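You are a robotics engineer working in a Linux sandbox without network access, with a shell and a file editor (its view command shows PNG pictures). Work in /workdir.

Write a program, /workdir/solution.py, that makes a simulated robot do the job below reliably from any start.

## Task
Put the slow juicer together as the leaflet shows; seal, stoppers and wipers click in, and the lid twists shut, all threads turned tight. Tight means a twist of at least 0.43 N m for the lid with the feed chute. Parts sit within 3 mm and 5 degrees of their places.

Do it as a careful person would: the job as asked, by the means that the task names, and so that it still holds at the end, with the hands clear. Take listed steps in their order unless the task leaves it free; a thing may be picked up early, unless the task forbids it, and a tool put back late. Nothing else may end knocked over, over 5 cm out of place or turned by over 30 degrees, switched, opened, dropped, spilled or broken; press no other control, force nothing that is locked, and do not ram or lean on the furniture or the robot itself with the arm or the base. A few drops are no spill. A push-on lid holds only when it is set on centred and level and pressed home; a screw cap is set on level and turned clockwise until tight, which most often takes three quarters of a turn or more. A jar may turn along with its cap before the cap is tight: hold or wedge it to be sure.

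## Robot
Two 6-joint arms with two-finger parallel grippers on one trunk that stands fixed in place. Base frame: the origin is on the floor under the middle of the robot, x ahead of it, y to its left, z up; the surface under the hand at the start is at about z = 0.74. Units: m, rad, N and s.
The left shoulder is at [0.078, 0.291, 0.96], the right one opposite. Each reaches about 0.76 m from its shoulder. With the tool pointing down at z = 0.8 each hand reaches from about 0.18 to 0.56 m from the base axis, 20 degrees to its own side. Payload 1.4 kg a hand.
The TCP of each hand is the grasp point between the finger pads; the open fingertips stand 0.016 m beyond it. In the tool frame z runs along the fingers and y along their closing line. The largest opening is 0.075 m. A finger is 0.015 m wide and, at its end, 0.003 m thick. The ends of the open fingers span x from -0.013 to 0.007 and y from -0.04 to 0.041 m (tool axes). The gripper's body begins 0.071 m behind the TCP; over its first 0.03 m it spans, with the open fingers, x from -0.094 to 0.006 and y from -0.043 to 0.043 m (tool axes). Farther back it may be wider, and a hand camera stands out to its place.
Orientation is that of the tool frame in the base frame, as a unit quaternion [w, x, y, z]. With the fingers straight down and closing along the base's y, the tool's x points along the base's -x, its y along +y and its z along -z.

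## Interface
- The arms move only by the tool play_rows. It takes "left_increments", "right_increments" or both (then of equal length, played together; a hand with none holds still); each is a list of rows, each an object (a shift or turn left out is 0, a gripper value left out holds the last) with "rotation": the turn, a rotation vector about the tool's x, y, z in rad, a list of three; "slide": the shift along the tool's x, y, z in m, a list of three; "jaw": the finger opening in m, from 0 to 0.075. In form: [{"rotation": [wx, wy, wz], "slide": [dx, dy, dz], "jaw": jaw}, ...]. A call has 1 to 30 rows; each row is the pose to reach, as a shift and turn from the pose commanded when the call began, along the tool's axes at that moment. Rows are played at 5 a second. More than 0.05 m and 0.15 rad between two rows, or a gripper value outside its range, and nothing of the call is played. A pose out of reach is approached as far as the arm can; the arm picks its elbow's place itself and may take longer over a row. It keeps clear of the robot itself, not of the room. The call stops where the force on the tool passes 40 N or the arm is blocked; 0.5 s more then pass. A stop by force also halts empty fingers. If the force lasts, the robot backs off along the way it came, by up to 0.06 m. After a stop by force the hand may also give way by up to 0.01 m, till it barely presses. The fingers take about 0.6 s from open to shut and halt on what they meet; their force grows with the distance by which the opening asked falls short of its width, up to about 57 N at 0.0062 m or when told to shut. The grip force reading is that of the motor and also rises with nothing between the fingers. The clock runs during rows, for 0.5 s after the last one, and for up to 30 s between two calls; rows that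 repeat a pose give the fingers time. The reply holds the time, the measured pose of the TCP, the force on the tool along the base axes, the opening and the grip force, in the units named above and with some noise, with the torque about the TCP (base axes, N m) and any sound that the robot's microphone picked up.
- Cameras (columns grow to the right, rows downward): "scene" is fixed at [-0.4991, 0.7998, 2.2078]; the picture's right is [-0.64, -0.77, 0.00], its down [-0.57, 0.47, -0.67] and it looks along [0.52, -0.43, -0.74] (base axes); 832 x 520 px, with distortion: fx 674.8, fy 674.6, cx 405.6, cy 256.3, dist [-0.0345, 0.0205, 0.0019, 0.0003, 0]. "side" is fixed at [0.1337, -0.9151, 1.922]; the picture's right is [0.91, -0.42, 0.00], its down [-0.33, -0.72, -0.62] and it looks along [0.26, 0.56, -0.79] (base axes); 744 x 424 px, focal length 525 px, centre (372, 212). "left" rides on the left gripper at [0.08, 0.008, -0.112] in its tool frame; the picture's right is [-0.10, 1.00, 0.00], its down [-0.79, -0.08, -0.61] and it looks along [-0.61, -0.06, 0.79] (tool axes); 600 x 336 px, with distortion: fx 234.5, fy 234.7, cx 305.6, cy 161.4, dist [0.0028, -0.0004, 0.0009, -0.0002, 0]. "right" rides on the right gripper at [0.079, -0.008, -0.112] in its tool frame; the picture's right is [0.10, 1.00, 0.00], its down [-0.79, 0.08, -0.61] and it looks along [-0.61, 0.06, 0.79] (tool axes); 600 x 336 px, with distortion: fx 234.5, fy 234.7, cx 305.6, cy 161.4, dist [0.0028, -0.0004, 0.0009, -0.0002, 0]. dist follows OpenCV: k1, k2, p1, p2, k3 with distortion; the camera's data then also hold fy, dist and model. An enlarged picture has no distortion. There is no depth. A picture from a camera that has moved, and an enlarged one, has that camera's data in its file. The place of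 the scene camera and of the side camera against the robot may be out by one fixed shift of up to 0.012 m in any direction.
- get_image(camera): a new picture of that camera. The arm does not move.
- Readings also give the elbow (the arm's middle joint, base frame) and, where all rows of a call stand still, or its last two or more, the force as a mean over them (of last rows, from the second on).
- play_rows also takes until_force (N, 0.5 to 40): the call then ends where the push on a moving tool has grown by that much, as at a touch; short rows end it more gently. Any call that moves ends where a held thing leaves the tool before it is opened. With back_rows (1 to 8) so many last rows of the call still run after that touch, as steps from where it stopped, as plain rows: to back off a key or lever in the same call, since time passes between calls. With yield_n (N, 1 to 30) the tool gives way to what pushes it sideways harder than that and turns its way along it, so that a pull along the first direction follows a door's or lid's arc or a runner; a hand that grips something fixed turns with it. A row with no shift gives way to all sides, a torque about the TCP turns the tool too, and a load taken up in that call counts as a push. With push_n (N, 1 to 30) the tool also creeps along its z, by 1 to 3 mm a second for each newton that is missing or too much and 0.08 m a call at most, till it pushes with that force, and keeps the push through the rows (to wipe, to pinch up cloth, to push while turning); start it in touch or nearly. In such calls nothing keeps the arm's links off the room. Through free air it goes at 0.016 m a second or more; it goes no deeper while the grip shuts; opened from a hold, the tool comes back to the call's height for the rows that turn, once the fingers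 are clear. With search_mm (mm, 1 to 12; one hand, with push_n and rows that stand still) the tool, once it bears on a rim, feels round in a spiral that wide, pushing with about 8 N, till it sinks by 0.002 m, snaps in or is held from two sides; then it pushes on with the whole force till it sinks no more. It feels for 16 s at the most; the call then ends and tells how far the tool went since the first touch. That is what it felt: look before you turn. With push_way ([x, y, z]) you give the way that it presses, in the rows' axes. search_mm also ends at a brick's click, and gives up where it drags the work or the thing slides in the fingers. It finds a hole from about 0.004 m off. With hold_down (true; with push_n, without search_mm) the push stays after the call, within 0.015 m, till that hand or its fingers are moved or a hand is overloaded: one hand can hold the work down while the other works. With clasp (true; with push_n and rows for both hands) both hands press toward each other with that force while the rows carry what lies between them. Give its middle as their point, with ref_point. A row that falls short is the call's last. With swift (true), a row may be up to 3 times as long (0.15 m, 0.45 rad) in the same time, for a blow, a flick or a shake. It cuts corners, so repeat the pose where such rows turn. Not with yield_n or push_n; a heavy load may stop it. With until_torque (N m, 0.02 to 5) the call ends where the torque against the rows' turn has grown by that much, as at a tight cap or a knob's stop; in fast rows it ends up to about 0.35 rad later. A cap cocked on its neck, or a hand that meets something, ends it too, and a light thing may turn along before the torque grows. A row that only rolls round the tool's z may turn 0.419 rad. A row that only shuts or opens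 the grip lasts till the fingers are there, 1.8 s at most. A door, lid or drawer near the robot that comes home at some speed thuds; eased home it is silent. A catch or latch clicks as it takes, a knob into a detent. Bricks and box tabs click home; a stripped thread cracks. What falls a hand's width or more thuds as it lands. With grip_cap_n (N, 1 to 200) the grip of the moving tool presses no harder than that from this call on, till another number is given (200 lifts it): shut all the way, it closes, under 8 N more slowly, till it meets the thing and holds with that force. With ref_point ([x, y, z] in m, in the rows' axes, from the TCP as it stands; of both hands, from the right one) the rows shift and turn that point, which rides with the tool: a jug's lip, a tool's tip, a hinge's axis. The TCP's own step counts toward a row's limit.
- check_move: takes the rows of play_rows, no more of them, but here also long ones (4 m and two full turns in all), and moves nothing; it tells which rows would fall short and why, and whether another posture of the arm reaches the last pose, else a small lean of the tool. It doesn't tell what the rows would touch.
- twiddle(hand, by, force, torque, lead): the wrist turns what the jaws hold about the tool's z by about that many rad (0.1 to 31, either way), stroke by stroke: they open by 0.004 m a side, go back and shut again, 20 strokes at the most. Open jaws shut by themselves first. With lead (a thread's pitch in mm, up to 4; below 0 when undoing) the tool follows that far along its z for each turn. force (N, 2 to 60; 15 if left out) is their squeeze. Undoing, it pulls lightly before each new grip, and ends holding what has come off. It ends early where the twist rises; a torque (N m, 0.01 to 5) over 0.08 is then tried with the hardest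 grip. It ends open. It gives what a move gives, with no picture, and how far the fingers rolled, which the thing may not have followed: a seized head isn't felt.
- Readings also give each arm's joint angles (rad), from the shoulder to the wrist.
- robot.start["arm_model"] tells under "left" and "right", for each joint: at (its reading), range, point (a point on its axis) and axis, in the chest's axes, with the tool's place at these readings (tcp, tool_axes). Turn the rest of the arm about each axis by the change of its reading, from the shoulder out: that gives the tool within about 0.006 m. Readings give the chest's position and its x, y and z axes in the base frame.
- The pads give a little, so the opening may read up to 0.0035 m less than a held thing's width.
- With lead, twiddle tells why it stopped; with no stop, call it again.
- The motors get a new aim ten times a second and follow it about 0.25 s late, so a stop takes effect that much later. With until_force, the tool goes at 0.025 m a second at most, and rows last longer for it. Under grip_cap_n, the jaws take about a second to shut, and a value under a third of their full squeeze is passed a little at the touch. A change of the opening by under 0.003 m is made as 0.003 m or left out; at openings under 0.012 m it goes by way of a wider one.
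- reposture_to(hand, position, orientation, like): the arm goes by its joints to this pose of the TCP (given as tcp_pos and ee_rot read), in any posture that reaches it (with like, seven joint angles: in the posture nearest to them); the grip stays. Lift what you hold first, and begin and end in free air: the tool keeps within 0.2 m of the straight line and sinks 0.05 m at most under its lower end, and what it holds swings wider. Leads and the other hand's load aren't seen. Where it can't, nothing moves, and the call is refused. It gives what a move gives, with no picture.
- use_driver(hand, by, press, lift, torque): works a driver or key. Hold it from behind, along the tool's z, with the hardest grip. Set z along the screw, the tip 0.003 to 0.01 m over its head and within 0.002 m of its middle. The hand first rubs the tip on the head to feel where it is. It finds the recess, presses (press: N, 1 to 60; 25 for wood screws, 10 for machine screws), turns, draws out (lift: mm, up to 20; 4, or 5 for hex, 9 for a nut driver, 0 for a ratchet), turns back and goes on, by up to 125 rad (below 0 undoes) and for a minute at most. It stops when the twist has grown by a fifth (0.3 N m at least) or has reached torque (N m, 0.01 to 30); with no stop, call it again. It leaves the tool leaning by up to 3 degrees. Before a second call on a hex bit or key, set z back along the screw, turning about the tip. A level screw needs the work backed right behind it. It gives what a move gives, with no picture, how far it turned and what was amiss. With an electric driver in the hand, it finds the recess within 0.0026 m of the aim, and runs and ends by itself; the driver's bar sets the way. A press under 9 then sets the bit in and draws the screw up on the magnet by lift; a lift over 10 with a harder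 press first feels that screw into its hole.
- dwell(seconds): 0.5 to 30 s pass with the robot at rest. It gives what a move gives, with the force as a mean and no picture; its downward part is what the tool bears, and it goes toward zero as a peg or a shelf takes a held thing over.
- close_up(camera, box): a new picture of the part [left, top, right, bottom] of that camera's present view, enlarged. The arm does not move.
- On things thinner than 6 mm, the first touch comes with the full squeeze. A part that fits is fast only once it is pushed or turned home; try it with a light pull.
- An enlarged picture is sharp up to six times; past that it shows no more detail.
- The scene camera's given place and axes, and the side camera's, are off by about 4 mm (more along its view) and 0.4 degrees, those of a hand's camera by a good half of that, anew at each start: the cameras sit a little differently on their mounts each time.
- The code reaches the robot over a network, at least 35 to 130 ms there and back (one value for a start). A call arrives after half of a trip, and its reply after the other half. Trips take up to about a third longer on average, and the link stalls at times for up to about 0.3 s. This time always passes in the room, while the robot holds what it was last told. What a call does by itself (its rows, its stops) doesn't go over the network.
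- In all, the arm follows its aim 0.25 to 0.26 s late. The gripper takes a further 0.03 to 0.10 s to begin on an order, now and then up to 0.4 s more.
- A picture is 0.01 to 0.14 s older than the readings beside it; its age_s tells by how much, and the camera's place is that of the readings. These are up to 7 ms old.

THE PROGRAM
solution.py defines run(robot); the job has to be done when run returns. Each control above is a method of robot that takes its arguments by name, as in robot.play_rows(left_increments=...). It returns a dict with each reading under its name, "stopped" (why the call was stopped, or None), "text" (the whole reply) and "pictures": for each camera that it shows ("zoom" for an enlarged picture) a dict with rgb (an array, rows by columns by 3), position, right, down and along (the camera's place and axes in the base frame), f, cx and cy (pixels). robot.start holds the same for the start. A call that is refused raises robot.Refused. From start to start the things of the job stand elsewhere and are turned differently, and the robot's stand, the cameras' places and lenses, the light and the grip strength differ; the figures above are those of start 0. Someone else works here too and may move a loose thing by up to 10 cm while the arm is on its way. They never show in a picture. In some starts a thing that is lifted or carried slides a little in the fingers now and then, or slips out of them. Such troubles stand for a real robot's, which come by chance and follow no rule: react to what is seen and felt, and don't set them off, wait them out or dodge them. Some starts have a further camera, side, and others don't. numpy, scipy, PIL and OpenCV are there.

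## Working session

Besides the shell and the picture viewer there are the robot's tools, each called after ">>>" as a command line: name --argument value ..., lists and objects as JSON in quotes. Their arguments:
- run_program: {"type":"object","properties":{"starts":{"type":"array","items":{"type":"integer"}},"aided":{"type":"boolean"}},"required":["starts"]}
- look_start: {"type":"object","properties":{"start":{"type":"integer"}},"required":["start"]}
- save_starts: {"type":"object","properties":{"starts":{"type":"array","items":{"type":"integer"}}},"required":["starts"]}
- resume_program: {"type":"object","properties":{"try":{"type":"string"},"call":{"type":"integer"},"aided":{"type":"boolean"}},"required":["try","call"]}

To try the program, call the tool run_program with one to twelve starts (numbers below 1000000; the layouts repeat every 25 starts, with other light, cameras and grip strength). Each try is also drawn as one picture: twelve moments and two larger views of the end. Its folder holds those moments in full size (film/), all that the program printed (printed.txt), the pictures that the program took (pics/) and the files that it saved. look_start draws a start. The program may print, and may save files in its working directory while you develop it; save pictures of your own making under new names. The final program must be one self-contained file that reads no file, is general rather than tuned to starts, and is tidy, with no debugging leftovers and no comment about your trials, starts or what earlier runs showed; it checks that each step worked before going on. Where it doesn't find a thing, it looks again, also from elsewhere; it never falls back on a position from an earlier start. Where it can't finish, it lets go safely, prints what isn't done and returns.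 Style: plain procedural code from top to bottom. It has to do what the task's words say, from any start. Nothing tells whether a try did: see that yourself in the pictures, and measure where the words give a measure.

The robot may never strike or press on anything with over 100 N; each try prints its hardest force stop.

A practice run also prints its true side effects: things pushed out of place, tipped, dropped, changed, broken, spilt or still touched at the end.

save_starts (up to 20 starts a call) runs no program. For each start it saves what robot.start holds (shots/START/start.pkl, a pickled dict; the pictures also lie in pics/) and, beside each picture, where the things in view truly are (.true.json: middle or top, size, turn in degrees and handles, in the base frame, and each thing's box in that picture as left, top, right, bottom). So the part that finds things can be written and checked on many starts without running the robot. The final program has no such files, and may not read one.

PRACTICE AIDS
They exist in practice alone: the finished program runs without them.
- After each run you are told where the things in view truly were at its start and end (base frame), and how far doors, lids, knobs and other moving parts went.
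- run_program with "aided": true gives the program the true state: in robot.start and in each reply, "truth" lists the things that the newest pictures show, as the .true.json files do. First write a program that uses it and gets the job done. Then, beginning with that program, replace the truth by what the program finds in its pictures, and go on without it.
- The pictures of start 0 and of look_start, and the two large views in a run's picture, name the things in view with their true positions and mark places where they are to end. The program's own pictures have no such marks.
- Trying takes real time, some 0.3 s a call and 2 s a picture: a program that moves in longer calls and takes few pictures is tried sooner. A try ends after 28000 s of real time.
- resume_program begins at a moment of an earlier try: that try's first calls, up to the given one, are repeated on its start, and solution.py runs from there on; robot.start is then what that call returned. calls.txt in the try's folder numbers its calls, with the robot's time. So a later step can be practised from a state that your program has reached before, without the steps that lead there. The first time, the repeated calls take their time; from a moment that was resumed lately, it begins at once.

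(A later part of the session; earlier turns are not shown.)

```bash
cd /workdir && cat src/00_head.py src/10_solids.py src/20_parts.py
```

```text
"""Put the slow juicer together as its leaflet shows.

Every part has a small solid model. Its pose is found by fitting the model's edges to enlarged
pictures, and is measured again before each grip, in the grip, and after each step.
"""
import itertools

import cv2
import numpy as np
from scipy.spatial import ConvexHull
from scipy.spatial.transform import Rotation

MM = 1e-3
DEG = np.pi / 180
X, Y, Z = np.eye(3)
TABLE = 0.74
MAT = 0.7477


# ---------------------------------------------------------------- poses

def turn(vector):
    return cv2.Rodrigues(np.asarray(vector, float))[0]


def turn_of(matrix):
    return Rotation.from_matrix(matrix[:3, :3]).as_rotvec()


def pose(rotation=None, position=None):
    m = np.eye(4)
    if rotation is not None:
        m[:3, :3] = rotation
    if position is not None:
        m[:3, 3] = position
    return m


def inverse(m):
    return pose(m[:3, :3].T, -m[:3, :3].T @ m[:3, 3])


def apply(m, points):
    return np.asarray(points) @ m[:3, :3].T + m[:3, 3]


def shifted(m, shift):
    return pose(m[:3, :3], m[:3, 3] + shift)


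def turned(m, vector, pivot):
    r = turn(vector)
    return pose(r @ m[:3, :3], pivot + r @ (m[:3, 3] - pivot))


def norm(v):
    return np.linalg.norm(v, axis=-1)


def unit(v):
    return v / (norm(v)[..., None] + 1e-12)


def wrap(angle, period=2 * np.pi):
    return (angle + period / 2) % period - period / 2


def heading(v):
    return np.arctan2(v[1], v[0])


def flat(angle):
    return np.array([np.cos(angle), np.sin(angle), 0.0])


def angle_between(a, b):
    return np.arctan2(norm(np.cross(a, b)), a @ b)


def swing(a, b):
    """The shortest turn, as a vector, that brings direction a to direction b."""
    return unit(np.cross(a, b)) * angle_between(a, b)


def between(a, b, share):
    return pose(turn(share * turn_of(b[:3, :3] @ a[:3, :3].T)) @ a[:3, :3],
                a[:3, 3] + share * (b[:3, 3] - a[:3, 3]))


def standing(position, yaw=0.0):
    return pose(turn(yaw * Z), position)


# ---------------------------------------------------------------- solid models (sizes in mm)

def lathe(*corners, at=(0, 0)):
    """A solid of revolution. Corners are (radius, height, mark), up the outside and down the inside.

    Mark 1: the corner shows as a line; 0: only where it is the outline; -1: never.
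    """
    c = np.array(corners, float)
    return {'rz': c[:, :2] * MM, 'mark': c[:, 2], 'at': np.array([*at, 0.0]) * MM}


def convex(corners, mark=0):
    """The convex solid round some corners, with its faces' planes and its edges."""
    corners = np.array(list(corners), float) * MM
    hull = ConvexHull(corners)
    planes = hull.equations
    edges = [(*corners[np.delete(hull.simplices[i], k)], planes[i, :3], planes[j, :3])
             for (i, k), j in np.ndenumerate(hull.neighbors) if i < j and planes[i, :3] @ planes[j, :3] < 0.97]
    return {'planes': np.unique(planes.round(7), axis=0), 'edges': edges, 'faces': corners[hull.simplices],
            'mark': mark}


def block(x, y, z, mark=0):
    return convex(itertools.product(x, y, z), mark)


def ring_points(solid, radius, height, angles):
    radial = np.stack([np.cos(angles), np.sin(angles), 0 * angles], 1)
    return solid['at'] + radial * np.reshape(radius, (-1, 1)) + np.reshape(height, (-1, 1)) * Z, radial


def face_normals(solid):
    step = np.roll(solid['rz'], -1, 0) - solid['rz']
    return unit(np.stack([step[:, 1], -step[:, 0]], 1))


def creases(solid, spacing):
    """Points on a solid's corners: place, direction, the two faces' normals and the mark."""
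    out = []
    if 'rz' in solid:
        normals = face_normals(solid)
        for k, (radius, height) in enumerate(solid['rz']):
            if radius > 0 and solid['mark'][k] >= 0:
                count = max(20, int(2 * np.pi * radius / spacing))
                points, radial = ring_points(solid, radius, np.full(count, height),
                                             np.arange(count) * 2 * np.pi / count)
                faces = [radial * n[0] + Z * n[1] for n in (normals[k - 1], normals[k])]
                out.append(np.c_[points, np.cross(Z, radial), faces[0], faces[1], np.full(count, solid['mark'][k])])
    elif solid['mark'] >= 0:
        for a, b, one, other in solid['edges']:
            count = max(2, int(norm(b - a) / spacing))
            points = a + (np.arange(count)[:, None] + 0.7) / (count + 0.4) * (b - a)
            out.append(np.c_[points, np.tile([*unit(b - a), *one, *other, solid['mark']], (count, 1))])
    return out


def model(solids, spacing, clear=False, **more):
    part = dict(solids=solids, spacing=spacing * MM, clear=clear, **more)
    part['creases'] = np.vstack([c for s in solids for c in creases(s, part['spacing'])])
    part['skin'] = np.vstack([skin(s, max(part['spacing'] * 2, 4 * MM)) for s in solids])
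    low, high = part['skin'].min(0), part['skin'].max(0)
    part['middle'] = np.array([0, 0, (low[2] + high[2]) / 2])
    part['radius'] = norm(part['skin'] - part['middle']).max()
    part['box'] = (high + low) / 2, (high - low) / 2
    return part


def skin(solid, spacing):
    """Points spread over a solid's surface."""
    out = []
    if 'rz' not in solid:
        for face in solid['faces']:
            count = int(norm(face - np.roll(face, 1, 0)).max() / spacing * 1.5) + 1
            out += [np.array([i, j, count - i - j]) @ face / count
                    for i in range(count + 1) for j in range(count + 1 - i)]
        points = np.vstack([solid['faces'].reshape(-1, 3), out])
        return points[np.unique((points / spacing).round(), axis=0, return_index=True)[1]]
    for a, b in zip(solid['rz'], np.roll(solid['rz'], -1, 0)):
        for radius, height in np.linspace(a, b, int(norm(b - a) / spacing) + 1, endpoint=False):
            count = int(2 * np.pi * radius / spacing) + 1
            out.append(ring_points(solid, radius, np.full(count, height), np.arange(count) * 2 * np.pi / count)[0])
    return np.vstack(out)


def outline(part, eye):
    """The edges that a camera at eye could see: points, their directions and the ways out of the solid."""
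    c = part['creases']
    view = eye - c[:, :3]
    front = [(c[:, k:k + 3] * view).sum(1) > 0 for k in (6, 9)]
    marked = (c[:, 12] > 0) & (front[0] | front[1] | part['clear'])
    c = c[(front[0] != front[1]) | marked]
    out = [np.c_[c[:, :6], unit(c[:, 6:9] + c[:, 9:12])]]
    for solid in part['solids']:
        if 'rz' not in solid:
            continue
        e = eye - solid['at']
        for a, b, n in zip(solid['rz'], np.roll(solid['rz'], -1, 0), face_normals(solid)):
            if n[0] < 0.2 or norm(b - a) < 2.5 * MM:
                continue
            cosine = (a[0] + (b[0] - a[0]) * (e[2] - a[1]) / (b[1] - a[1])) / (np.hypot(e[0], e[1]) + 1e-9)
            if abs(cosine) < 0.95:
                count = max(2, int(norm(b - a) / part['spacing']))
                rz = np.tile(a + (np.arange(count)[:, None] + 0.5) / count * (b - a), (2, 1))
                angles = heading(e) + np.repeat([-1, 1], count) * np.arccos(cosine)
                points, radial = ring_points(solid, rz[:, 0], rz[:, 1], angles)
                out.append(np.c_[points, Z * n[0] - radial * n[1], radial * n[0] + Z * n[1]])
    out = np.vstack(out)
    return out[:, :3], out[:, 3:6], out[:, 6:]


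def hides(part, points, eye, margin=0.0):
    """Which of the points the part hides from the eye; flat faces count as standing out by margin."""
    hidden = np.zeros(len(points), bool)
    ray = eye - points
    share = np.clip(((part['middle'] - points) * ray).sum(1) / (ray * ray).sum(1), 0, 1)
    near = np.flatnonzero(norm(points + share[:, None] * ray - part['middle']) < part['radius'] + margin)
    if not len(near):
        return hidden
    d = ray[near] + 1e-12
    for solid in part['solids']:
        if 'rz' not in solid:
            rate = d @ solid['planes'][:, :3].T
            t = (margin - points[near] @ solid['planes'][:, :3].T - solid['planes'][:, 3]) / rate
            hidden[near] |= np.where(rate < 0, t, 0).max(1).clip(0) < np.where(rate > 0, t, 1).min(1).clip(max=1)
            continue
        p = points[near] - solid['at']
        a = solid['rz']
        dr, dz = (np.roll(a, -1, 0) - a).T
        dz = np.where(np.abs(dz) < 1e-6, 1e-6, dz)
        t0, t1 = (a[:, 1] - p[:, 2:]) / d[:, 2:], dz / d[:, 2:]
        dd, pd = (d[:, :2] ** 2).sum(1)[:, None], (p[:, :2] * d[:, :2]).sum(1)[:, None]
        qa = dd * t1 ** 2 - dr ** 2 + 1e-20
        qb = (dd * t0 + pd) * t1 - a[:, 0] * dr
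        qc = (p[:, :2] ** 2).sum(1)[:, None] + (2 * pd + dd * t0) * t0 - a[:, 0] ** 2
        square = qb * qb - qa * qc
        for sign in (-1, 1):
            along = (sign * np.sqrt(np.maximum(square, 0)) - qb) / qa
            t = t0 + along * t1
            hidden[near] |= ((square > 0) & (along >= 0) & (along <= 1) & (t > 0) & (t < 1)).any(1)
    return hidden


def distance(part, points):
    """How far the points lie outside the part (below 0: inside)."""
    best = np.full(len(points), np.inf)
    for solid in part['solids']:
        if 'rz' in solid:
            p = points - solid['at']
            a = solid['rz']
            dr, dz = (np.roll(a, -1, 0) - a).T
            r, z = np.hypot(p[:, 0], p[:, 1])[:, None] - a[:, 0], p[:, 2:] - a[:, 1]
            share = np.clip((r * dr + z * dz) / (dr * dr + dz * dz), 0, 1)
            gap = np.sqrt(((r - share * dr) ** 2 + (z - share * dz) ** 2).min(1))
            crossings = ((z < 0) != (z < dz)) & (r < dr * z / (dz + 1e-12))
            gap[crossings.sum(1) % 2 == 1] *= -1
        else:
            gap = (points @ solid['planes'][:, :3].T + solid['planes'][:, 3]).max(1)
        best = np.minimum(best, gap)
    return best

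# ---------------------------------------------------------------- the juicer's parts

def tube(outer, inner, low, high, marks=(1, 1, 1, 1), at=(0, 0)):
    return lathe(*zip((outer, outer, inner, inner), (low, high, high, low), marks), at=at)


def plug(stem, head, step, height, bore=0):
    return lathe((bore, 0, 0), (stem - 1, 0, 0), (stem, 1, 0), (stem, step, -1), (head, step, 0),
                 (head, height - 1.3, 0), (head - 1.3, height, 0), (bore, height, 1))


def can(height, mark):
    return lathe((0, 0, 0), (37.9, 0, mark), (37.9, height, 1), (35.4, height, 1), (35.4, 3, -1), (0, 3, 0))


RIM = (-1, 1, 1, -1)
WIPER = [block((-2.2, 2.2), (-5.8, 5.8), (0, 54))]
PARTS = {
    'base': model([
        block((-174.6, 174.6), (-69.8, 69.8), (0, 9.8)),
        lathe((0, 9, 0), (66.5, 9, -1), (66.5, 10.4, 1), (61.9, 141, -1), (62, 141.1, 1), (62, 151.1, 1),
              (57.6, 151.1, 1), (57.6, 141, -1), (5.4, 141, -1), (5.4, 173, 0), (3.5, 175, 0), (0, 175, 0)),
        tube(44.2, 40.6, 9, 13, RIM, (128, 0)), tube(44.2, 40.6, 9, 13, RIM, (-128, 0)),
        tube(10.5, 6.5, 9, 40, RIM, (76, -52)),
        block((6.8, 12.6), (66.3, 75.8), (141, 167)), block((-6.8, -12.6), (66.3, 75.8), (141, 167)),
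        block((-12.6, 12.6), (66.3, 75.8), (102, 141)),
        convex((12 * np.cos(a), y, 66.4 + 12 * np.sin(a)) for a in np.arange(12) * np.pi / 6 for y in (-67.2, -64)),
    ], 4),
    'brush': model([lathe((0, 0, 0), (4.9, 0, 0), (5.9, 1, 0), (5.9, 88, -1), (0, 88, 0)),
                    block((-4, 3), (-5.6, 5.6), (88, 124.5)), block((3, 14), (-5, 5), (92, 123), -1)], 2.5),
    'cup': model([can(104.7, 0)], 3),
    'beaker': model([can(94.6, 1)], 3, clear=True),
    'sieve': model([lathe((0, 0, 0), (26.5, 0, 0), (33, 19.9, -1), (41, 19.9, 1), (41, 28.8, 1), (30.9, 28.8, 1),
                          (30.9, 19.9, 1), (24.8, 2.8, 1), (0, 2.8, 0))], 3),
    'drum': model([
        lathe((16.9, 0, 1), (57, 0, -1), (57, 10.3, -1), (64, 10.3, 0), (64, 76, 1), (60, 76, 1), (60, 15, 1),
              (16.9, 15, 1)),
        block((-6, 6), (64, 76), (12.3, 49.7)),
        block((64, 120), (-13, 13), (15, 31)), block((-64, -120), (-10.5, 10.5), (15, 31)),
        tube(13, 10.3, 31, 45, RIM, (94.5, 0)), tube(10.5, 8, 31, 45, RIM, (-94.5, 0)),
    ], 3.5, clear=True),
    'seal': model([plug(16.4, 21, 14.8, 25, 7)], 2),
    'juice stopper': model([plug(7.5, 12.45, 12, 25.7)], 1.5),
    'pulp stopper': model([plug(9.7, 14.8, 12, 25.7)], 1.5),
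    'frame': model([tube(59, 38.9, 0, 5), tube(50.4, 48.3, 40, 45, (0, 0, 0, 0))] + [
        solid for s in (-1, 1) for solid in (
            block((48.6 * s, 58 * s), (-9.5, 9.5), (5, 42.3), 1),
            block((50.6 * s, 55.9 * s), (-6.3, 6.3), (42.3, 42.4)),
            block((-4.9, 4.9), (48.6 * s, 51.9 * s), (5, 40)))], 3),
    'wiper 1': model(WIPER, 1.5),
    'wiper 2': model(WIPER, 1.5),
    'strainer': model([lathe((37, 0, 0), (47, 50, -1), (47.4, 50, 1), (47.4, 58, 1), (43.4, 58, 1), (43.4, 50, 1),
                             (35.1, 5, 1), (22.1, 5, 0), (22.1, 0, 0))], 3),
    'auger': model([lathe((0, 0, 0), (30.2, 0, 0), (29.8, 27.3, 1), (18, 32.3, -1), (7.8, 33.8, 1), (7.8, 48, 0),
                          (6, 50, 1), (0, 50, 0))], 2),
    'lid': model([lathe((68, 0, 0), (68, 15.5, 1), (22.4, 15.5, -1), (22.4, 75, 1), (19.3, 75, 1), (19.3, 12, -1),
                        (64.5, 12, -1), (64.5, 0, -1))], 3.5, clear=True),
    'funnel': model([lathe((27.1, 0, 0), (27.1, 14, -1), (46.5, 36, 1), (42.9, 36, 1), (24.5, 15, 1), (18.9, 15, 1),
                           (18.9, 12, 0), (23.3, 12, -1), (23.3, 0, 0))], 3),
    'pusher': model([lathe((0, 0, 0), (16.5, 0, 0), (18, 1.5, 0), (18, 61.8, -1), (23.5, 61.8, 0), (23.5, 65.7, 1),
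                           (9, 65.7, -1), (9, 82.3, -1), (10.9, 82.3, 0), (13.9, 85.3, 0), (13.9, 95, 0),
                           (10.9, 98, 0), (0, 98, 0))], 2.5),
}
```

```bash
cd /workdir && cat src/25_robot.py src/30_state.py
```

```text
# ---------------------------------------------------------------- the robot's arms and hands

HANDS = ('left', 'right')
SIDE = {'left': 1, 'right': -1}
UPPER_ARM = np.array([0, 0, 0.264])
FOREARM = np.array([-0.06, 0, 0.245])
WRIST = np.array([0, 0, 0.0739])
GRIPPER = np.array([0.044, 0, 0.1664])
LOWEST = np.array([-2.5, -1.536, 0.55, -1.536, -1.536, -2.06])
HIGHEST = np.array([2.5, 2.06, 3.054, 1.536, 1.536, 2.06])
AXES = (Z, Y, Y, Y, X, Z)
WIDEST = 0.075


def finger(side):
    cuts = [(13.8, -5.8, -0.3, 2.7), (-12.9, -30.6, 0.8, 7.3), (-34, -46.4, 1.7, 15.9),
            (-53, -92, 2.5, 23.6), (-68, -92, 2.5, 23.6)]
    part = model([convex((x, side * y, z) for z, back, *faces in pair for x in (back, 6.3) for y in faces)
                  for pair in zip(cuts, cuts[1:])], 2)
    c = part['creases']
    part['creases'] = c[((abs(c[:, 5]) > 0.5) | (c[:, 2] > 0.005)) & (c[:, 2] > -0.052) & (c[:, 0] > -0.04)]
    return part


FINGERS = {1: finger(1), -1: finger(-1)}
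PALM = model([block((-94, 6), (-43, 43), (-90, -66)), block((-92, -14), (-30, 30), (-200, -90))], 4)
LENS = model([convex([(x, y, z) for y in (-22, 22) for x, z in ((70, -119), (89, -104), (104, -124), (85, -139))]),
              block((-14, 85), (-12, 12), (-138, -124))], 4)
LINK = model([block((-40, 40), (-42, 42), (-35, 290))], 15)
TRUNK = model([block((-80, 155), (-425, 425), (700, 865))]
              + [lathe((0, 860, 0), (radius, 860, 0), (radius, top, 0), (0, top, 0), at=at)
                 for radius, top, at in ((45, 2200, (-40, 0)), (52, 1000, (60, 300)), (52, 1000, (60, -300)))], 50)


def shoulder(hand):
    return np.array([0.06, 0.3 * SIDE[hand], 0.96])


def links(hand, q):
    """The frames of the arm's six joints, each after its own turn, and of the tool."""
    frames = [pose(None, shoulder(hand))]
    for offset, axis, angle in zip((0 * X, 0.02 * X, UPPER_ARM, FOREARM, WRIST, 0 * X, GRIPPER), (*AXES, Z), (*q, 0)):
        frames.append(frames[-1] @ pose(turn(axis * angle), offset))
    return frames[1:]


def jacobian(hand, q):
    *frames, tool = links(hand, q)
    axes = np.array([f[:3, :3] @ axis for f, axis in zip(frames, AXES)])
    return np.c_[np.cross(axes, tool[:3, 3] - np.array(frames)[:, :3, 3]), axes].T


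def joints(hand, tools):
    """The joint angles for a tool pose (or a stack of them), and how far they stay within their limits."""
    r = tools[..., :3, :3]
    centre = tools[..., :3, 3] - r @ GRIPPER - shoulder(hand)
    q1 = np.arctan2(centre[..., 1], centre[..., 0])
    c, s = np.cos(q1)[..., None], np.sin(q1)[..., None]
    out, across = c * r[..., 0, :] + s * r[..., 1, :], c * r[..., 1, :] - s * r[..., 0, :]
    pitch = np.arctan2(out[..., 2], r[..., 2, 2]) % (2 * np.pi)
    u = norm(centre[..., :2]) - 0.02 - WRIST[2] * np.sin(pitch)
    v = centre[..., 2] - WRIST[2] * np.cos(pitch)
    a, b = norm(UPPER_ARM), norm(FOREARM)
    cosine = (u * u + v * v - a * a - b * b) / (2 * a * b)
    bend = np.arccos(np.clip(cosine, -1, 1))
    q2 = np.arctan2(u, v) - np.arctan2(b * np.sin(bend), a + b * np.cos(bend))
    q3 = bend + np.arctan2(-FOREARM[0], FOREARM[2])
    q = np.stack([q1, q2, q3, pitch - q2 - q3, -np.arcsin(np.clip(across[..., 2], -1, 1)),
                  np.arctan2(across[..., 0], across[..., 1])], -1)
    return q, np.minimum(q - LOWEST, HIGHEST - q).min(-1)


def read_pose(reply, hand):
    w, *xyz = reply[hand + '_ee_rot']
    return pose(Rotation.from_quat([*xyz, w]).as_matrix(), reply[hand + '_tcp_pos'])


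def hand_solids(tool, opening):
    return [(PALM, tool)] + [(FINGERS[side], tool @ pose(None, side * opening / 2 * Y)) for side in (1, -1)]


def arm_solids(hand, q):
    frames = links(hand, q)
    return [(LINK, frames[1]), (LINK, frames[2] @ pose(turn(-0.08 * Y), -0.035 * X)),
            (LINK, frames[3] @ np.diag([1, 1, 0.3, 1]))]

# ---------------------------------------------------------------- where things are, and how sure that is

PLACE = {}    # name -> pose, in the frame of its parent
PARENT = {}   # name -> what it rides on; absent for what stands in the room
ARMS = {hand + ' arm': hand for hand in HANDS}
SIZES = dict.fromkeys([*PARTS, 'scene', 'side', *HANDS, *(hand + ' camera' for hand in HANDS)], 6) | dict.fromkeys(ARMS, 9)
SLOT = {name: np.arange(end - size, end) for (name, size), end in zip(SIZES.items(), np.cumsum(list(SIZES.values())))}
DOUBT = np.zeros((sum(SIZES.values()),) * 2)   # the joint covariance of all poses, each along its own axes
OFFSETS = {hand: np.zeros(9) for hand in HANDS}   # what the six joints and the arm's place are off their readings
ANGLES = {}


def chain(name):
    return [name] + (chain(PARENT[name]) if name in PARENT else [])


def where(name):
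    return where(PARENT[name]) @ PLACE[name] if name in PARENT else PLACE[name]


def put(name, m):
    PLACE[name] = inverse(where(PARENT[name])) @ m if name in PARENT else m


def pivot(name):
    return PARTS[name]['middle'] if name in PARTS else np.zeros(3)


def middle(name):
    return apply(where(name), pivot(name))


def arm_pose(hand, q, error=0.0):
    offsets = OFFSETS[hand] + error
    return shifted(links(hand, q + offsets[:6])[-1], offsets[6:])


def freedoms(name):
    """How a thing's errors shift and turn it along its own axes."""
    if name not in ARMS:
        return np.eye(6)
    hand = ARMS[name]
    both = np.kron(np.eye(2), PLACE[name][:3, :3].T)
    return both @ np.c_[jacobian(hand, ANGLES[hand] + OFFSETS[hand][:6]), np.eye(6, 3)]


def nudged(name, m, error):
    if name in ARMS:
        return arm_pose(ARMS[name], ANGLES[ARMS[name]], error)
    r = turn(error[3:])
    return m @ pose(r, error[:3] + pivot(name) - r @ pivot(name))


def spread(shift, angle, axes=np.eye(3)):
    """A covariance from a shift in mm and an angle in degrees (one or three each, along the given axes)."""
    both = np.kron(np.eye(2), axes)
    return both @ np.diag(np.r_[np.ones(3) * shift * MM, np.ones(3) * angle * DEG] ** 2) @ both.T


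def loosen(name, shift, angle, frame=None):
    """Grow a thing's uncertainty, along the axes of the room or of a frame."""
    axes = where(name)[:3, :3].T @ (np.eye(3) if frame is None else frame[:3, :3])
    DOUBT[np.ix_(SLOT[name], SLOT[name])] += spread(shift, angle, axes)


def forget(name, keep=0.0):
    DOUBT[SLOT[name]] *= keep
    DOUBT[:, SLOT[name]] *= keep


def assume(name, m, shift, angle):
    """Take a thing to be at pose m, whatever was known of it."""
    put(name, m)
    forget(name)
    loosen(name, shift, angle)


def slopes_of(nodes, name, base, points, pulls):
    """How far the errors of the nodes move points of one thing along pulls, as seen from another."""
    columns = []
    for node in nodes:
        axes = where(node)[:3, :3]
        sign = (node in chain(name)) - (base is not None and node in chain(base))
        columns.append(sign * np.c_[pulls @ axes, np.cross(points - middle(node), pulls) @ axes] @ freedoms(node))
    return np.hstack(columns)


def slots(nodes):
    return np.concatenate([SLOT[node] for node in nodes])


def nodes_of(*names):
    return list(dict.fromkeys(node for name in names if name for node in chain(name)))


def attach(name, parent):
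    """Let a thing ride on another, or on none, from where it is now."""
    nodes = nodes_of(name, parent)
    m, centre = where(name), middle(name)
    axes = m[:3, :3].T
    moves = slopes_of(nodes, name, parent, np.tile(centre, (3, 1)), axes)
    turns = slopes_of(nodes, name, parent, centre + axes[[1, 2, 0]], axes[[2, 0, 1]]) - moves[[2, 0, 1]]
    change = np.eye(len(DOUBT))
    change[np.ix_(SLOT[name], slots(nodes))] = np.vstack([moves, turns])
    DOUBT[:] = change @ DOUBT @ change.T
    PARENT.pop(name, None)
    if parent:
        PARENT[name] = parent
    put(name, m)


def doubt_of(name, base, directions, point=None):
    """The covariance of a thing's place along some directions, as seen from another thing."""
    nodes = nodes_of(name, base)
    at = middle(name) if point is None else point
    slopes = slopes_of(nodes, name, base, np.tile(at, (len(directions), 1)), np.array(directions))
    return slopes @ DOUBT[np.ix_(slots(nodes), slots(nodes))] @ slopes.T


def track(hand, q):
    """Follow an arm's reading. What its model leaves unexplained fades as it moves."""
    arm = hand + ' arm'
    old, new = PLACE.get(arm, np.eye(4)), arm_pose(hand, q)
    way = norm(new[:3, 3] - old[:3, 3]) + 0.15 * norm(turn_of(new @ inverse(old)))
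    ANGLES[hand], PLACE[arm] = q, new
    keep = np.exp(-way / 0.25)
    PLACE[hand] = between(np.eye(4), PLACE[hand], keep)
    forget(hand, keep)
    fresh = np.sqrt(1 - keep ** 2)
    loosen(hand, 1.0 * fresh, 0.35 * fresh)


def accept(nodes, normal, right):
    """Take over a measurement, given as normal equations: it also corrects all that is tied to the nodes."""
    chosen = slots(nodes)
    gain = DOUBT[:, chosen] @ np.linalg.inv(np.eye(len(chosen)) + normal @ DOUBT[np.ix_(chosen, chosen)])
    errors = gain @ right
    DOUBT[:] -= gain @ normal @ DOUBT[chosen]
    DOUBT[:] = (DOUBT + DOUBT.T) / 2
    for name in PLACE:
        PLACE[name] = nudged(name, PLACE[name], errors[SLOT[name]])
    for arm, hand in ARMS.items():
        OFFSETS[hand] += errors[SLOT[arm]]
```

```bash
cd /workdir && cat src/35_fit.py src/40_plan.py
```

```text
# ---------------------------------------------------------------- fitting models to pictures

OPEN_HAND = dict(FINGERS[1], solids=[], clear=True, middle=np.zeros(3), creases=np.vstack(
    [FINGERS[side]['creases'] + np.eye(13)[1] * side * WIDEST / 2 for side in (1, -1)]))
MODELS = PARTS | dict.fromkeys(HANDS, dict(OPEN_HAND, clear=False))
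OPENING = dict.fromkeys(HANDS, WIDEST)


def robot_in_view(camera):
    """The robot's solids that may hide things from a camera: each with the camera's pose in it, and a margin."""
    solids = [(TRUNK, np.eye(4), 0.0)] if camera not in PARENT else []
    for hand in HANDS:
        own = PARENT.get(camera) == hand
        solids += [(part, m, (1 if own else 2.5) * MM) for part, m in hand_solids(where(hand), OPENING[hand])]
        if not own:
            solids += [(part, m, 5 * MM) for part, m in [(LENS, where(hand))] + arm_solids(hand, ANGLES[hand])]
    return [(part, inverse(m) @ where(camera), margin) for part, m, margin in solids]


def blank_shot(picture, camera):
    return {'camera': camera, 'f': picture['f'], 'centre': np.array([picture['cx'], picture['cy']]),
            'size': np.array(picture['rgb'].shape[1::-1]), 'robot': robot_in_view(camera)}


def make_shot(picture, camera):
    """An undistorted picture in brightness and two colour channels, with its level of grain."""
    mix = np.array([[0.45, 0.65, 0.35], [0.8, -0.8, 0.0], [0.35, 0.35, -0.7]], np.float32)
    image = cv2.GaussianBlur(cv2.transform(picture['rgb'].astype(np.float32), mix), (0, 0), 0.9)
    grain = np.percentile(norm(image[2::3, ::3] - image[:-2:3, ::3]), 35) / 2
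    return dict(blank_shot(picture, camera), rgb=picture['rgb'], image=image, grain=grain, fields={})


def project(shot, points):
    p = apply(inverse(where(shot['camera'])), points)
    return shot['centre'] + shot['f'] * p[..., :2] / np.maximum(p[..., 2:], 1e-3), p[..., 2]


def scale_at(shot, name):
    return shot['f'] / max(project(shot, middle(name))[1], 0.07)


def behind_robot(shot, points):
    local = apply(inverse(where(shot['camera'])), points)
    hidden = np.zeros(len(points), bool)
    for solid, camera, margin in shot['robot']:
        hidden[~hidden] = hides(solid, apply(camera, local[~hidden]), camera[:3, 3], margin)
    return hidden


def edge_points(shot, name, others=True, framed=True):
    """The part's edge points that the picture should show: in its frame, as pixels, and the pixels' normals."""
    part, m, eye = MODELS[name], where(name), where(shot['camera'])[:3, 3]
    local_eye = apply(inverse(m), eye)
    points, along, outward = outline(part, local_eye)
    pixels, depth = project(shot, apply(m, points))
    keep = depth > 0.02
    if framed:
        keep &= (pixels > 4).all(1) & (pixels < shot['size'] - 5).all(1)
    if not part['clear']:
        keep[keep] = ~hides(part, (points + 0.4 * MM * outward)[keep], local_eye)
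    if others and name in PARTS:
        lifted = apply(m, points + 0.6 * MM * outward + 1.5 * MM * unit(local_eye - points))
        for other in PLACE:
            if other != name and other in PARTS and not PARTS[other]['clear'] and keep.any():
                back = inverse(where(other))
                keep[keep] = ~hides(PARTS[other], apply(back, lifted[keep]), apply(back, eye))
        keep[keep] = ~behind_robot(shot, apply(m, points[keep]))
    points, pixels = points[keep], pixels[keep]
    tangent = unit(project(shot, apply(m, points + 0.1 * MM * along[keep]))[0] - pixels)
    return points, pixels, tangent[:, ::-1] * [1, -1]


def edges_across(shot, pixels, normals, reach):
    """The strongest edges within reach along each normal: their offsets and strengths (0 to 1)."""
    offsets = np.arange(-reach - 2, reach + 3, dtype=np.float32)
    line = pixels[:, None] + offsets[:, None] * normals[:, None]
    colour = 0
    for aside in (-3, -1.5, 0, 1.5, 3):
        at = (line + aside * normals[:, None, ::-1] * [1, -1]).astype(np.float32)
        colour = colour + cv2.remap(shot['image'], at, None, cv2.INTER_LINEAR, borderMode=cv2.BORDER_REPLICATE)
    slope = norm(colour[:, 2:] - colour[:, :-2]).astype(np.float32) / 10
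    before, here, after = slope[:, :-2], slope[:, 1:-1], slope[:, 2:]
    floor = 1.3 * shot['grain'] + 0.25
    strength = here ** 2 / (here ** 2 + floor ** 2 * 2) * np.sqrt(here / (here + 5 * floor))
    strength *= np.minimum(1, 1.6 * here / (cv2.dilate(slope, np.ones((1, 9), np.uint8))[:, 1:-1] + 1e-6))
    strength *= (here > before) & (here >= after)
    exact = offsets[2:-2] + np.clip(0.5 * (after - before) / (2 * here - before - after + 1e-6), -0.5, 0.5)
    best = np.argsort(-strength, 1)[:, :6]
    return np.take_along_axis(exact, best, 1), np.take_along_axis(strength, best, 1)


def scan(shot, name, reach):
    """Gather the picture's edges near the model's."""
    points, pixels, normals = edge_points(shot, name)
    if len(points) < 6:
        return None
    scale = scale_at(shot, name)
    offsets, strengths = edges_across(shot, pixels, normals, int(np.clip(reach * scale, 5, 45)))
    return dict(shot=shot, name=name, points=points, pixels=pixels, normals=normals, scale=scale,
                offsets=offsets, strengths=strengths)


def match(s, width):
    """Soft choice among the edges near each model point: the miss in pixels, its weight, and the support."""
    world = apply(where(s['name']), s['points'])
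    gap = s['offsets'] - ((project(s['shot'], world)[0] - s['pixels']) * s['normals']).sum(1)[:, None]
    likely = s['strengths'] * np.exp(-0.5 * gap ** 2 / max((width * s['scale']) ** 2, 0.64 + (0.2 * MM * s['scale']) ** 2))
    total = likely.sum(1)
    return world, (likely * gap).sum(1) / (total + 1e-9), total / (total + 0.2), likely.max(1)


def pixel_slopes(nodes, shot, name, world, normals):
    """How the errors of the nodes move the pixels of a thing's points along their normals."""
    camera = where(shot['camera'])
    p = apply(inverse(camera), world)
    pulls = np.c_[normals, -(normals * p[:, :2]).sum(1) / p[:, 2]] * shot['f'] / p[:, 2:]
    return slopes_of(nodes, name, shot['camera'], world, pulls @ camera[:3, :3].T)


def edge_field(shot, shrink):
    """The picture's edges, made smaller, as cosine and sine of twice their direction."""
    if shrink not in shot['fields']:
        small = cv2.resize(shot['image'], None, fx=1 / shrink, fy=1 / shrink, interpolation=cv2.INTER_AREA)
        gx, gy = (cv2.Sobel(small, -1, *k, scale=1 / 8) for k in ((1, 0), (0, 1)))
        xx, yy, xy = (gx * gx).sum(2), (gy * gy).sum(2), (gx * gy).sum(2)
        power = xx + yy
        level = 0.7 * power + 0.3 * cv2.dilate(power, np.ones((5, 5), np.uint8)) + (1.2 + shot['grain']) ** 2
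        shot['fields'][shrink] = cv2.GaussianBlur(np.dstack([xx - yy, 2 * xy]) / level[..., None], (0, 0), 0.8)
    return shot['fields'][shrink]


def agreement(shot, at, normals, shrink):
    """How well each row of pixels (in the picture made smaller) lies on edges across the normals."""
    nx, ny = normals.T.astype(np.float32)
    found = cv2.remap(edge_field(shot, shrink), at.astype(np.float32), None, cv2.INTER_LINEAR)
    return found.reshape(len(at), -1) @ np.stack([nx * nx - ny * ny, 2 * nx * ny], 1).ravel() / len(nx)


def best_shift(shot, name, doubt):
    """The shift in pixels that lays a thing's outline on the picture's, given that shift's covariance."""
    _, pixels, normals = edge_points(shot, name)
    if len(pixels) < 10:
        return None
    pick = np.linspace(0, len(pixels) - 1, min(len(pixels), 200)).astype(int)
    scale = scale_at(shot, name)
    doubt = doubt + np.eye(2) * (0.7 * MM * scale) ** 2
    reach = 3.5 * np.sqrt(np.linalg.eigvalsh(doubt)[1])
    shrink = int(np.clip(round(min(reach / 14, scale * MODELS[name]['radius'] / 14)), 1, 6))
    steps = min(int(reach / shrink) + 1, 70)
    shifts = np.mgrid[-steps:steps + 1, -steps:steps + 1].reshape(2, -1).T * float(shrink)
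    unlikely = (shifts @ np.linalg.inv(doubt) * shifts).sum(1) / 3.5 ** 2
    shifts, unlikely = shifts[unlikely < 1], unlikely[unlikely < 1]
    at = ((pixels[pick] + 0.5) / shrink - 0.5).astype(np.float32) + (shifts / shrink).astype(np.float32)[:, None]
    scores = agreement(shot, at, normals[pick], shrink) * (1 - 0.2 * unlikely)
    return shifts[np.argmax(scores)] if scores.max() > 0.12 else None


def fit(views):
    """The poses that lay the models' edges on those of the pictures; views are (shot, name) pairs.

    Nothing is changed. Gives the normal equations, the fitted poses, and each view's support (0 to 1).
    """
    nodes = nodes_of(*(node for shot, name in views for node in (name, shot['camera'])))
    before = {node: PLACE[node] for node in nodes}
    prior = doubt = DOUBT[np.ix_(slots(nodes), slots(nodes))]
    errors, normal, right = np.zeros(len(prior)), np.zeros_like(prior), np.zeros(len(prior))

    def solve():
        after = prior @ np.linalg.inv(np.eye(len(prior)) + normal @ prior)
        for node, error in zip(nodes, np.split(after @ right, np.cumsum([SIZES[node] for node in nodes]))):
            PLACE[node] = nudged(node, before[node], error)
        return after @ right, after

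    widths = []
    for shot, name in views:
        points, _, normals = edge_points(shot, name)
        if len(points) < 6:
            widths.append(MM)
            continue
        world, scale = apply(where(name), points), scale_at(shot, name)
        slopes = pixel_slopes(nodes, shot, name, np.tile(world.mean(0), (2, 1)), np.eye(2))
        unsure = slopes @ doubt @ slopes.T
        shift = best_shift(shot, name, unsure) if np.trace(unsure) > (1.2 * MM * scale) ** 2 else None
        if shift is not None:
            normal += slopes.T @ slopes / (0.7 * MM * scale) ** 2
            right += slopes.T @ (shift + slopes @ errors) / (0.7 * MM * scale) ** 2
            errors, doubt = solve()
        slopes = pixel_slopes(nodes, shot, name, apply(where(name), points), normals)
        widths.append(np.clip(np.sqrt((slopes @ doubt * slopes).sum(1).mean()) / scale, 0.6 * MM, 3.5 * MM))
    for wide, narrow in ((1.2, 0.6), (0.5, 0.2), (0.15, 0.0)):
        scans = [scan(shot, name, 3 * wide * width + MM) for (shot, name), width in zip(views, widths)]
        for share in np.linspace(wide, narrow, 3):
            normal, right = 0 * normal, 0 * right
            for s, width in zip(scans, widths):
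                if s:
                    world, miss, weight, _ = match(s, share * width)
                    noise = (0.25 + ((0.2 * MM) ** 2 + (0.3 * share * width) ** 2) * s['scale'] ** 2) * max(1, len(miss) / 40)
                    slopes = pixel_slopes(nodes, s['shot'], s['name'], world, s['normals'])
                    weighted = slopes.T * weight / noise
                    normal += weighted @ slopes
                    right += weighted @ ((1.3 if share else 1) * miss + slopes @ errors)
            errors, doubt = solve()
    result = {'equations': (nodes, normal, right), 'where': {name: where(name) for _, name in views},
              'support': np.array([match(s, 0)[3].mean() if s else 0.0 for s in scans]),
              'count': np.array([len(s['points']) if s else 0 for s in scans])}
    PLACE.update(before)
    return result

# ---------------------------------------------------------------- room to move, and ways to hold a part

# name -> what it goes on, its place there, and how far above that its way in begins (mm)
SEATS = {
    'brush': ('base', (76, -52, 10), 30), 'cup': ('base', (128, 0, 9.8), 4), 'beaker': ('base', (-128, 0, 9.8), 4),
    'sieve': ('beaker', (0, 0, 74.7), 20), 'drum': ('base', (0, 0, 141), 34), 'seal': ('drum', (0, 0, 0.2), 76),
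    'juice stopper': ('drum', (-94.5, 0, 33), 12), 'pulp stopper': ('drum', (94.5, 0, 33), 12),
    'frame': ('drum', (0, 0, 15), 61), 'wiper 1': ('frame', (53.2, 0, 5), 56), 'wiper 2': ('frame', (-53.2, 0, 5), 56),
    'strainer': ('drum', (0, 0, 15), 61), 'auger': ('drum', (0, 0, 25), 51), 'lid': ('drum', (0, 0, 64), 12),
    'funnel': ('lid', (0, 0, 63), 12), 'pusher': ('funnel', (0, 0, -46.8), 83),
}
HEADINGS = np.arange(0, 360, 10)
# name -> faces to pinch: radius and height of their top edge, thickness, slope, depths of grip, headings.
# With a depth below 0 the fingers cross the part's axis at that height, and reach so far beyond it.
PINCHES = {
    'brush': [(0, 52, 11.8, 0, (-8,), HEADINGS)],
    'cup': [(36.6, 104.7, 2.5, 0, (20,), HEADINGS)],
    'beaker': [(36.6, 94.6, 2.5, 0, (20,), HEADINGS)],
    'sieve': [(36, 28.8, 10, 0, (9,), HEADINGS)],
    'drum': [(62, 76, 4, 0, (22,), HEADINGS)],
    'seal': [(0, 25, 42, 0, (8.5,), HEADINGS)],
    'juice stopper': [(0, 25.7, 25, 0, (12,), HEADINGS)],
    'pulp stopper': [(0, 25.7, 29.6, 0, (12,), HEADINGS)],
    'frame': [(49.4, 45, 2.5, 0, (9,), [a for a in HEADINGS if 40 <= a % 180 <= 140])],
    'wiper 1': [(0, 54, 4.4, 0, (14,), (0, 180)), (0, 54, 11.6, 0, (14,), (90, 270))],
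    'strainer': [(45.4, 58, 4, 0, (9,), HEADINGS)],
    'auger': [(0, 50, 15.6, 0, (14,), HEADINGS)],
    'lid': [(0, 75, 44.8, 0, (35,), HEADINGS)],
    'funnel': [(44.7, 36, 2.7, 41, (17,), HEADINGS)],
    'pusher': [(0, 98, 27.8, 0, (14,), HEADINGS)],
    'base': [(59.8, 151.1, 4.4, 0, (8.5,), HEADINGS)],
}
PINCHES['wiper 2'] = PINCHES['wiper 1']
SYMMETRY = {'drum': 360, 'frame': 180, 'wiper 1': 180, 'wiper 2': 180}   # all others go in at any heading
LET_GO = {'frame': 14, 'wiper 1': 16, 'wiper 2': 16, 'strainer': 3}      # may be let go this far above the seat (mm)
FAR = 0.02


def thin_out(points, spacing):
    return points[np.unique((points / spacing).round(), axis=0, return_index=True)[1]]


def hand_cloud():
    """Points on the hand: place, the share of the opening that moves them, and the room that they want."""
    rows = []
    for side, part in FINGERS.items():
        points = np.vstack([skin(s, 2.5 * MM) for s in part['solids']])
        for chosen, spacing, room in ((points[:, 2] > -0.015, 4, 0), (points[:, 2] <= -0.015, 10, 2)):
            rows += [(*p, side / 2, room * MM) for p in thin_out(points[chosen], spacing * MM)]
    rows += [(*p, 0, 7 * MM) for part in (PALM, LENS) for p in thin_out(part['skin'], 0.022)]
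    return np.array(rows)


CLOUD = hand_cloud()


def make_grips(name):
    """The ways to hold a part, by kind and heading: tool poses in its frame, and each kind's thickness and tilt."""
    tip = np.array([(x, 0, z) for z in np.arange(-40, 14.1, 1.5) for x in np.arange(6.2, -18.7 + 0.93 * z, -1.5)]) * MM
    around = np.array([standing(None, angle * DEG) for angle in HEADINGS])
    found = []
    for radius, top, width, slope, depths, headings in PINCHES[name]:
        for depth, tilt, flip in itertools.product(depths, np.arange(-70, 81, 5) * DEG, (0, np.pi) if radius else (0,)):
            leaning = turn(-tilt * Y) @ np.diag([-1.0, 1, -1])
            face = tip @ leaning.T
            if depth > 0:
                low = face[:, 2].min() + depth * MM
                tool = pose(leaning, [-face[face[:, 2] < low, 0].mean(), 0, -low])
            elif abs(tilt) > 30 * DEG:
                axis = face[np.argmax(face[:, 0] * tilt), 0] + np.sign(tilt) * depth * MM
                tool = pose(leaning, [-axis, 0, -face[np.abs(face[:, 0] - axis) < MM, 2].mean()])
            else:
                continue
            wall = pose(turn(slope * DEG * Y), [radius * MM, 0, top * MM]) @ standing(None, np.pi / 2 + flip)
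            found.append((around @ wall @ tool, np.isin(HEADINGS, headings), width * MM, tilt))
    return dict(zip(('tool', 'valid', 'width', 'tilt'), map(np.array, zip(*found))))


GRIPS = {name: make_grips(name) for name in PINCHES}


def gaps_to(part, m, points, room):
    """The gaps between points that want some room and a part at pose m, up to FAR."""
    p = apply(inverse(m), points)
    near = np.flatnonzero((np.abs(p - part['box'][0]) < part['box'][1] + FAR).all(1))
    gaps = np.full(len(points), FAR)
    gaps[near] = np.minimum(FAR, distance(part, p[near]) - room[near])
    return gaps


def held_by(hand):
    return next((name for name in PARTS if PARENT.get(name) == hand), None)


def other(hand):
    return HANDS[hand == 'left']


def obstacles(skip=()):
    return [(PARTS[name], where(name)) for name in PLACE
            if name in PARTS and name not in skip and chain(name)[-1] not in ARMS]


def whole_arm(hand, tool, opening=WIDEST):
    return hand_solids(tool, opening) + [(LENS, tool)] + arm_solids(hand, joints(hand, tool)[0])


def gaps_of(poses, points, room, things):
    """The least gap, at each of the poses, between points that ride on it and the things."""
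    points = (points @ poses[:, :3, :3].transpose(0, 2, 1) + poses[:, None, :3, 3]).reshape(-1, 3)
    room = np.tile(room, len(poses))
    centre, half = (points.max(0) + points.min(0)) / 2, np.ptp(points, axis=0) / 2
    gaps = np.minimum(FAR, points[:, 2] - room - MAT + 2 * MM)
    for part, m in things:
        if (np.abs(apply(m, part['middle']) - centre) < half + part['radius'] + FAR).all():
            gaps = np.minimum(gaps, gaps_to(part, m, points, room + 5 * MM * (part is TRUNK)))
    return gaps.reshape(len(poses), -1).min(1)


def clearance(tools, opening, things, load=None):
    """The least gap, at each pose, between the hand with its load and the things, the mats and the trunk."""
    points, room = CLOUD[:, :3] + np.outer(CLOUD[:, 3] * opening, Y), CLOUD[:, 4]
    if load:
        carried = apply(PLACE[load], thin_out(PARTS[load]['skin'], 0.01))
        points, room = np.vstack([points, carried]), np.r_[room, np.zeros(len(carried))]
    return gaps_of(np.array(tools), points, room, things + [(TRUNK, np.eye(4))])


def way_out(tools):
    """The direction in which open fingers leave a part: as nearly upward as their faces allow."""
    across = tools[..., :3, 1]
    return unit(Z - across * across[..., 2:])


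def along(tools, direction, lengths):
    out = np.repeat(tools[..., None, :, :], len(lengths), -3)
    out[..., :3, 3] += np.asarray(direction)[..., None, :] * np.array(lengths)[:, None]
    return out


def effort(hand, ways):
    """How awkward each row of tool poses is for the arm; infinite where one is out of reach."""
    q, margin = joints(hand, ways)
    margin = margin.min(-1)
    return np.where(margin > 0.09, 0.06 / np.maximum(margin, 0.09) + 0.25 * (q[..., 4] ** 2).max(-1), np.inf)


def station(hand, name, m, rise, spare):
    """The cost of each grip on a part at pose m, which the hand must be able to lift by rise."""
    grips = GRIPS[name]
    tools = m @ grips['tool']
    ways = np.concatenate([along(tools, way_out(tools), [0, 0.035]), along(tools, Z, [rise])], -3)
    level = np.abs(tools[..., 2, 1]) < (0.75 if name == 'funnel' else 0.45)
    cost = np.where(grips['valid'] & level, effort(hand, ways), np.inf)
    return {'ways': ways, 'cost': cost, 'checked': np.isinf(cost), 'opening': grips['width'] + 2 * spare}


def check_room(place, kind, k, things):
    """Add what the lack of room costs to one grip of a station; tells whether that was still to do."""
    if place['checked'][kind, k]:
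        return False
    way = place['ways'][kind, k]
    gap = clearance([way[0], between(way[0], way[1], 0.5), way[1]], place['opening'][kind], things).min()
    place['cost'][kind, k] += 2 * MM / gap - 2 * MM / FAR if gap > 0.7 * MM else np.inf
    place['checked'][kind, k] = True
    return True


def best_pair(name, start, end, symmetry, limit=np.inf):
    """The best grip that serves at both stations: its cost, its kind and its two headings."""
    things = obstacles([name])
    alike = np.where((HEADINGS[:, None] - HEADINGS) % symmetry == 0, 0, np.inf)
    lean = 0.8 * GRIPS[name]['tilt'][:, None, None] ** 2
    cost = start['cost'][:, :, None] + end['cost'][:, None, :] + alike + lean
    while True:
        kind, i, j = np.unravel_index(np.argmin(cost), cost.shape)
        if not cost[kind, i, j] < limit:
            return None
        if not (check_room(end, kind, j, things) or check_room(start, kind, i, things)):
            return cost[kind, i, j], kind, i, j
        cost[kind] = start['cost'][kind, :, None] + end['cost'][kind] + alike + lean[kind]


def seat_of(name):
    parent, at, _ = SEATS[name]
    return where(parent) @ pose(None, np.array(at) * MM)


def seat_station(hand, name):
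    high = LET_GO.get(name, 0) * MM
    return station(hand, name, shifted(seat_of(name), high * Z), (SEATS[name][2] + 10) * MM - high, 2 * MM)
```

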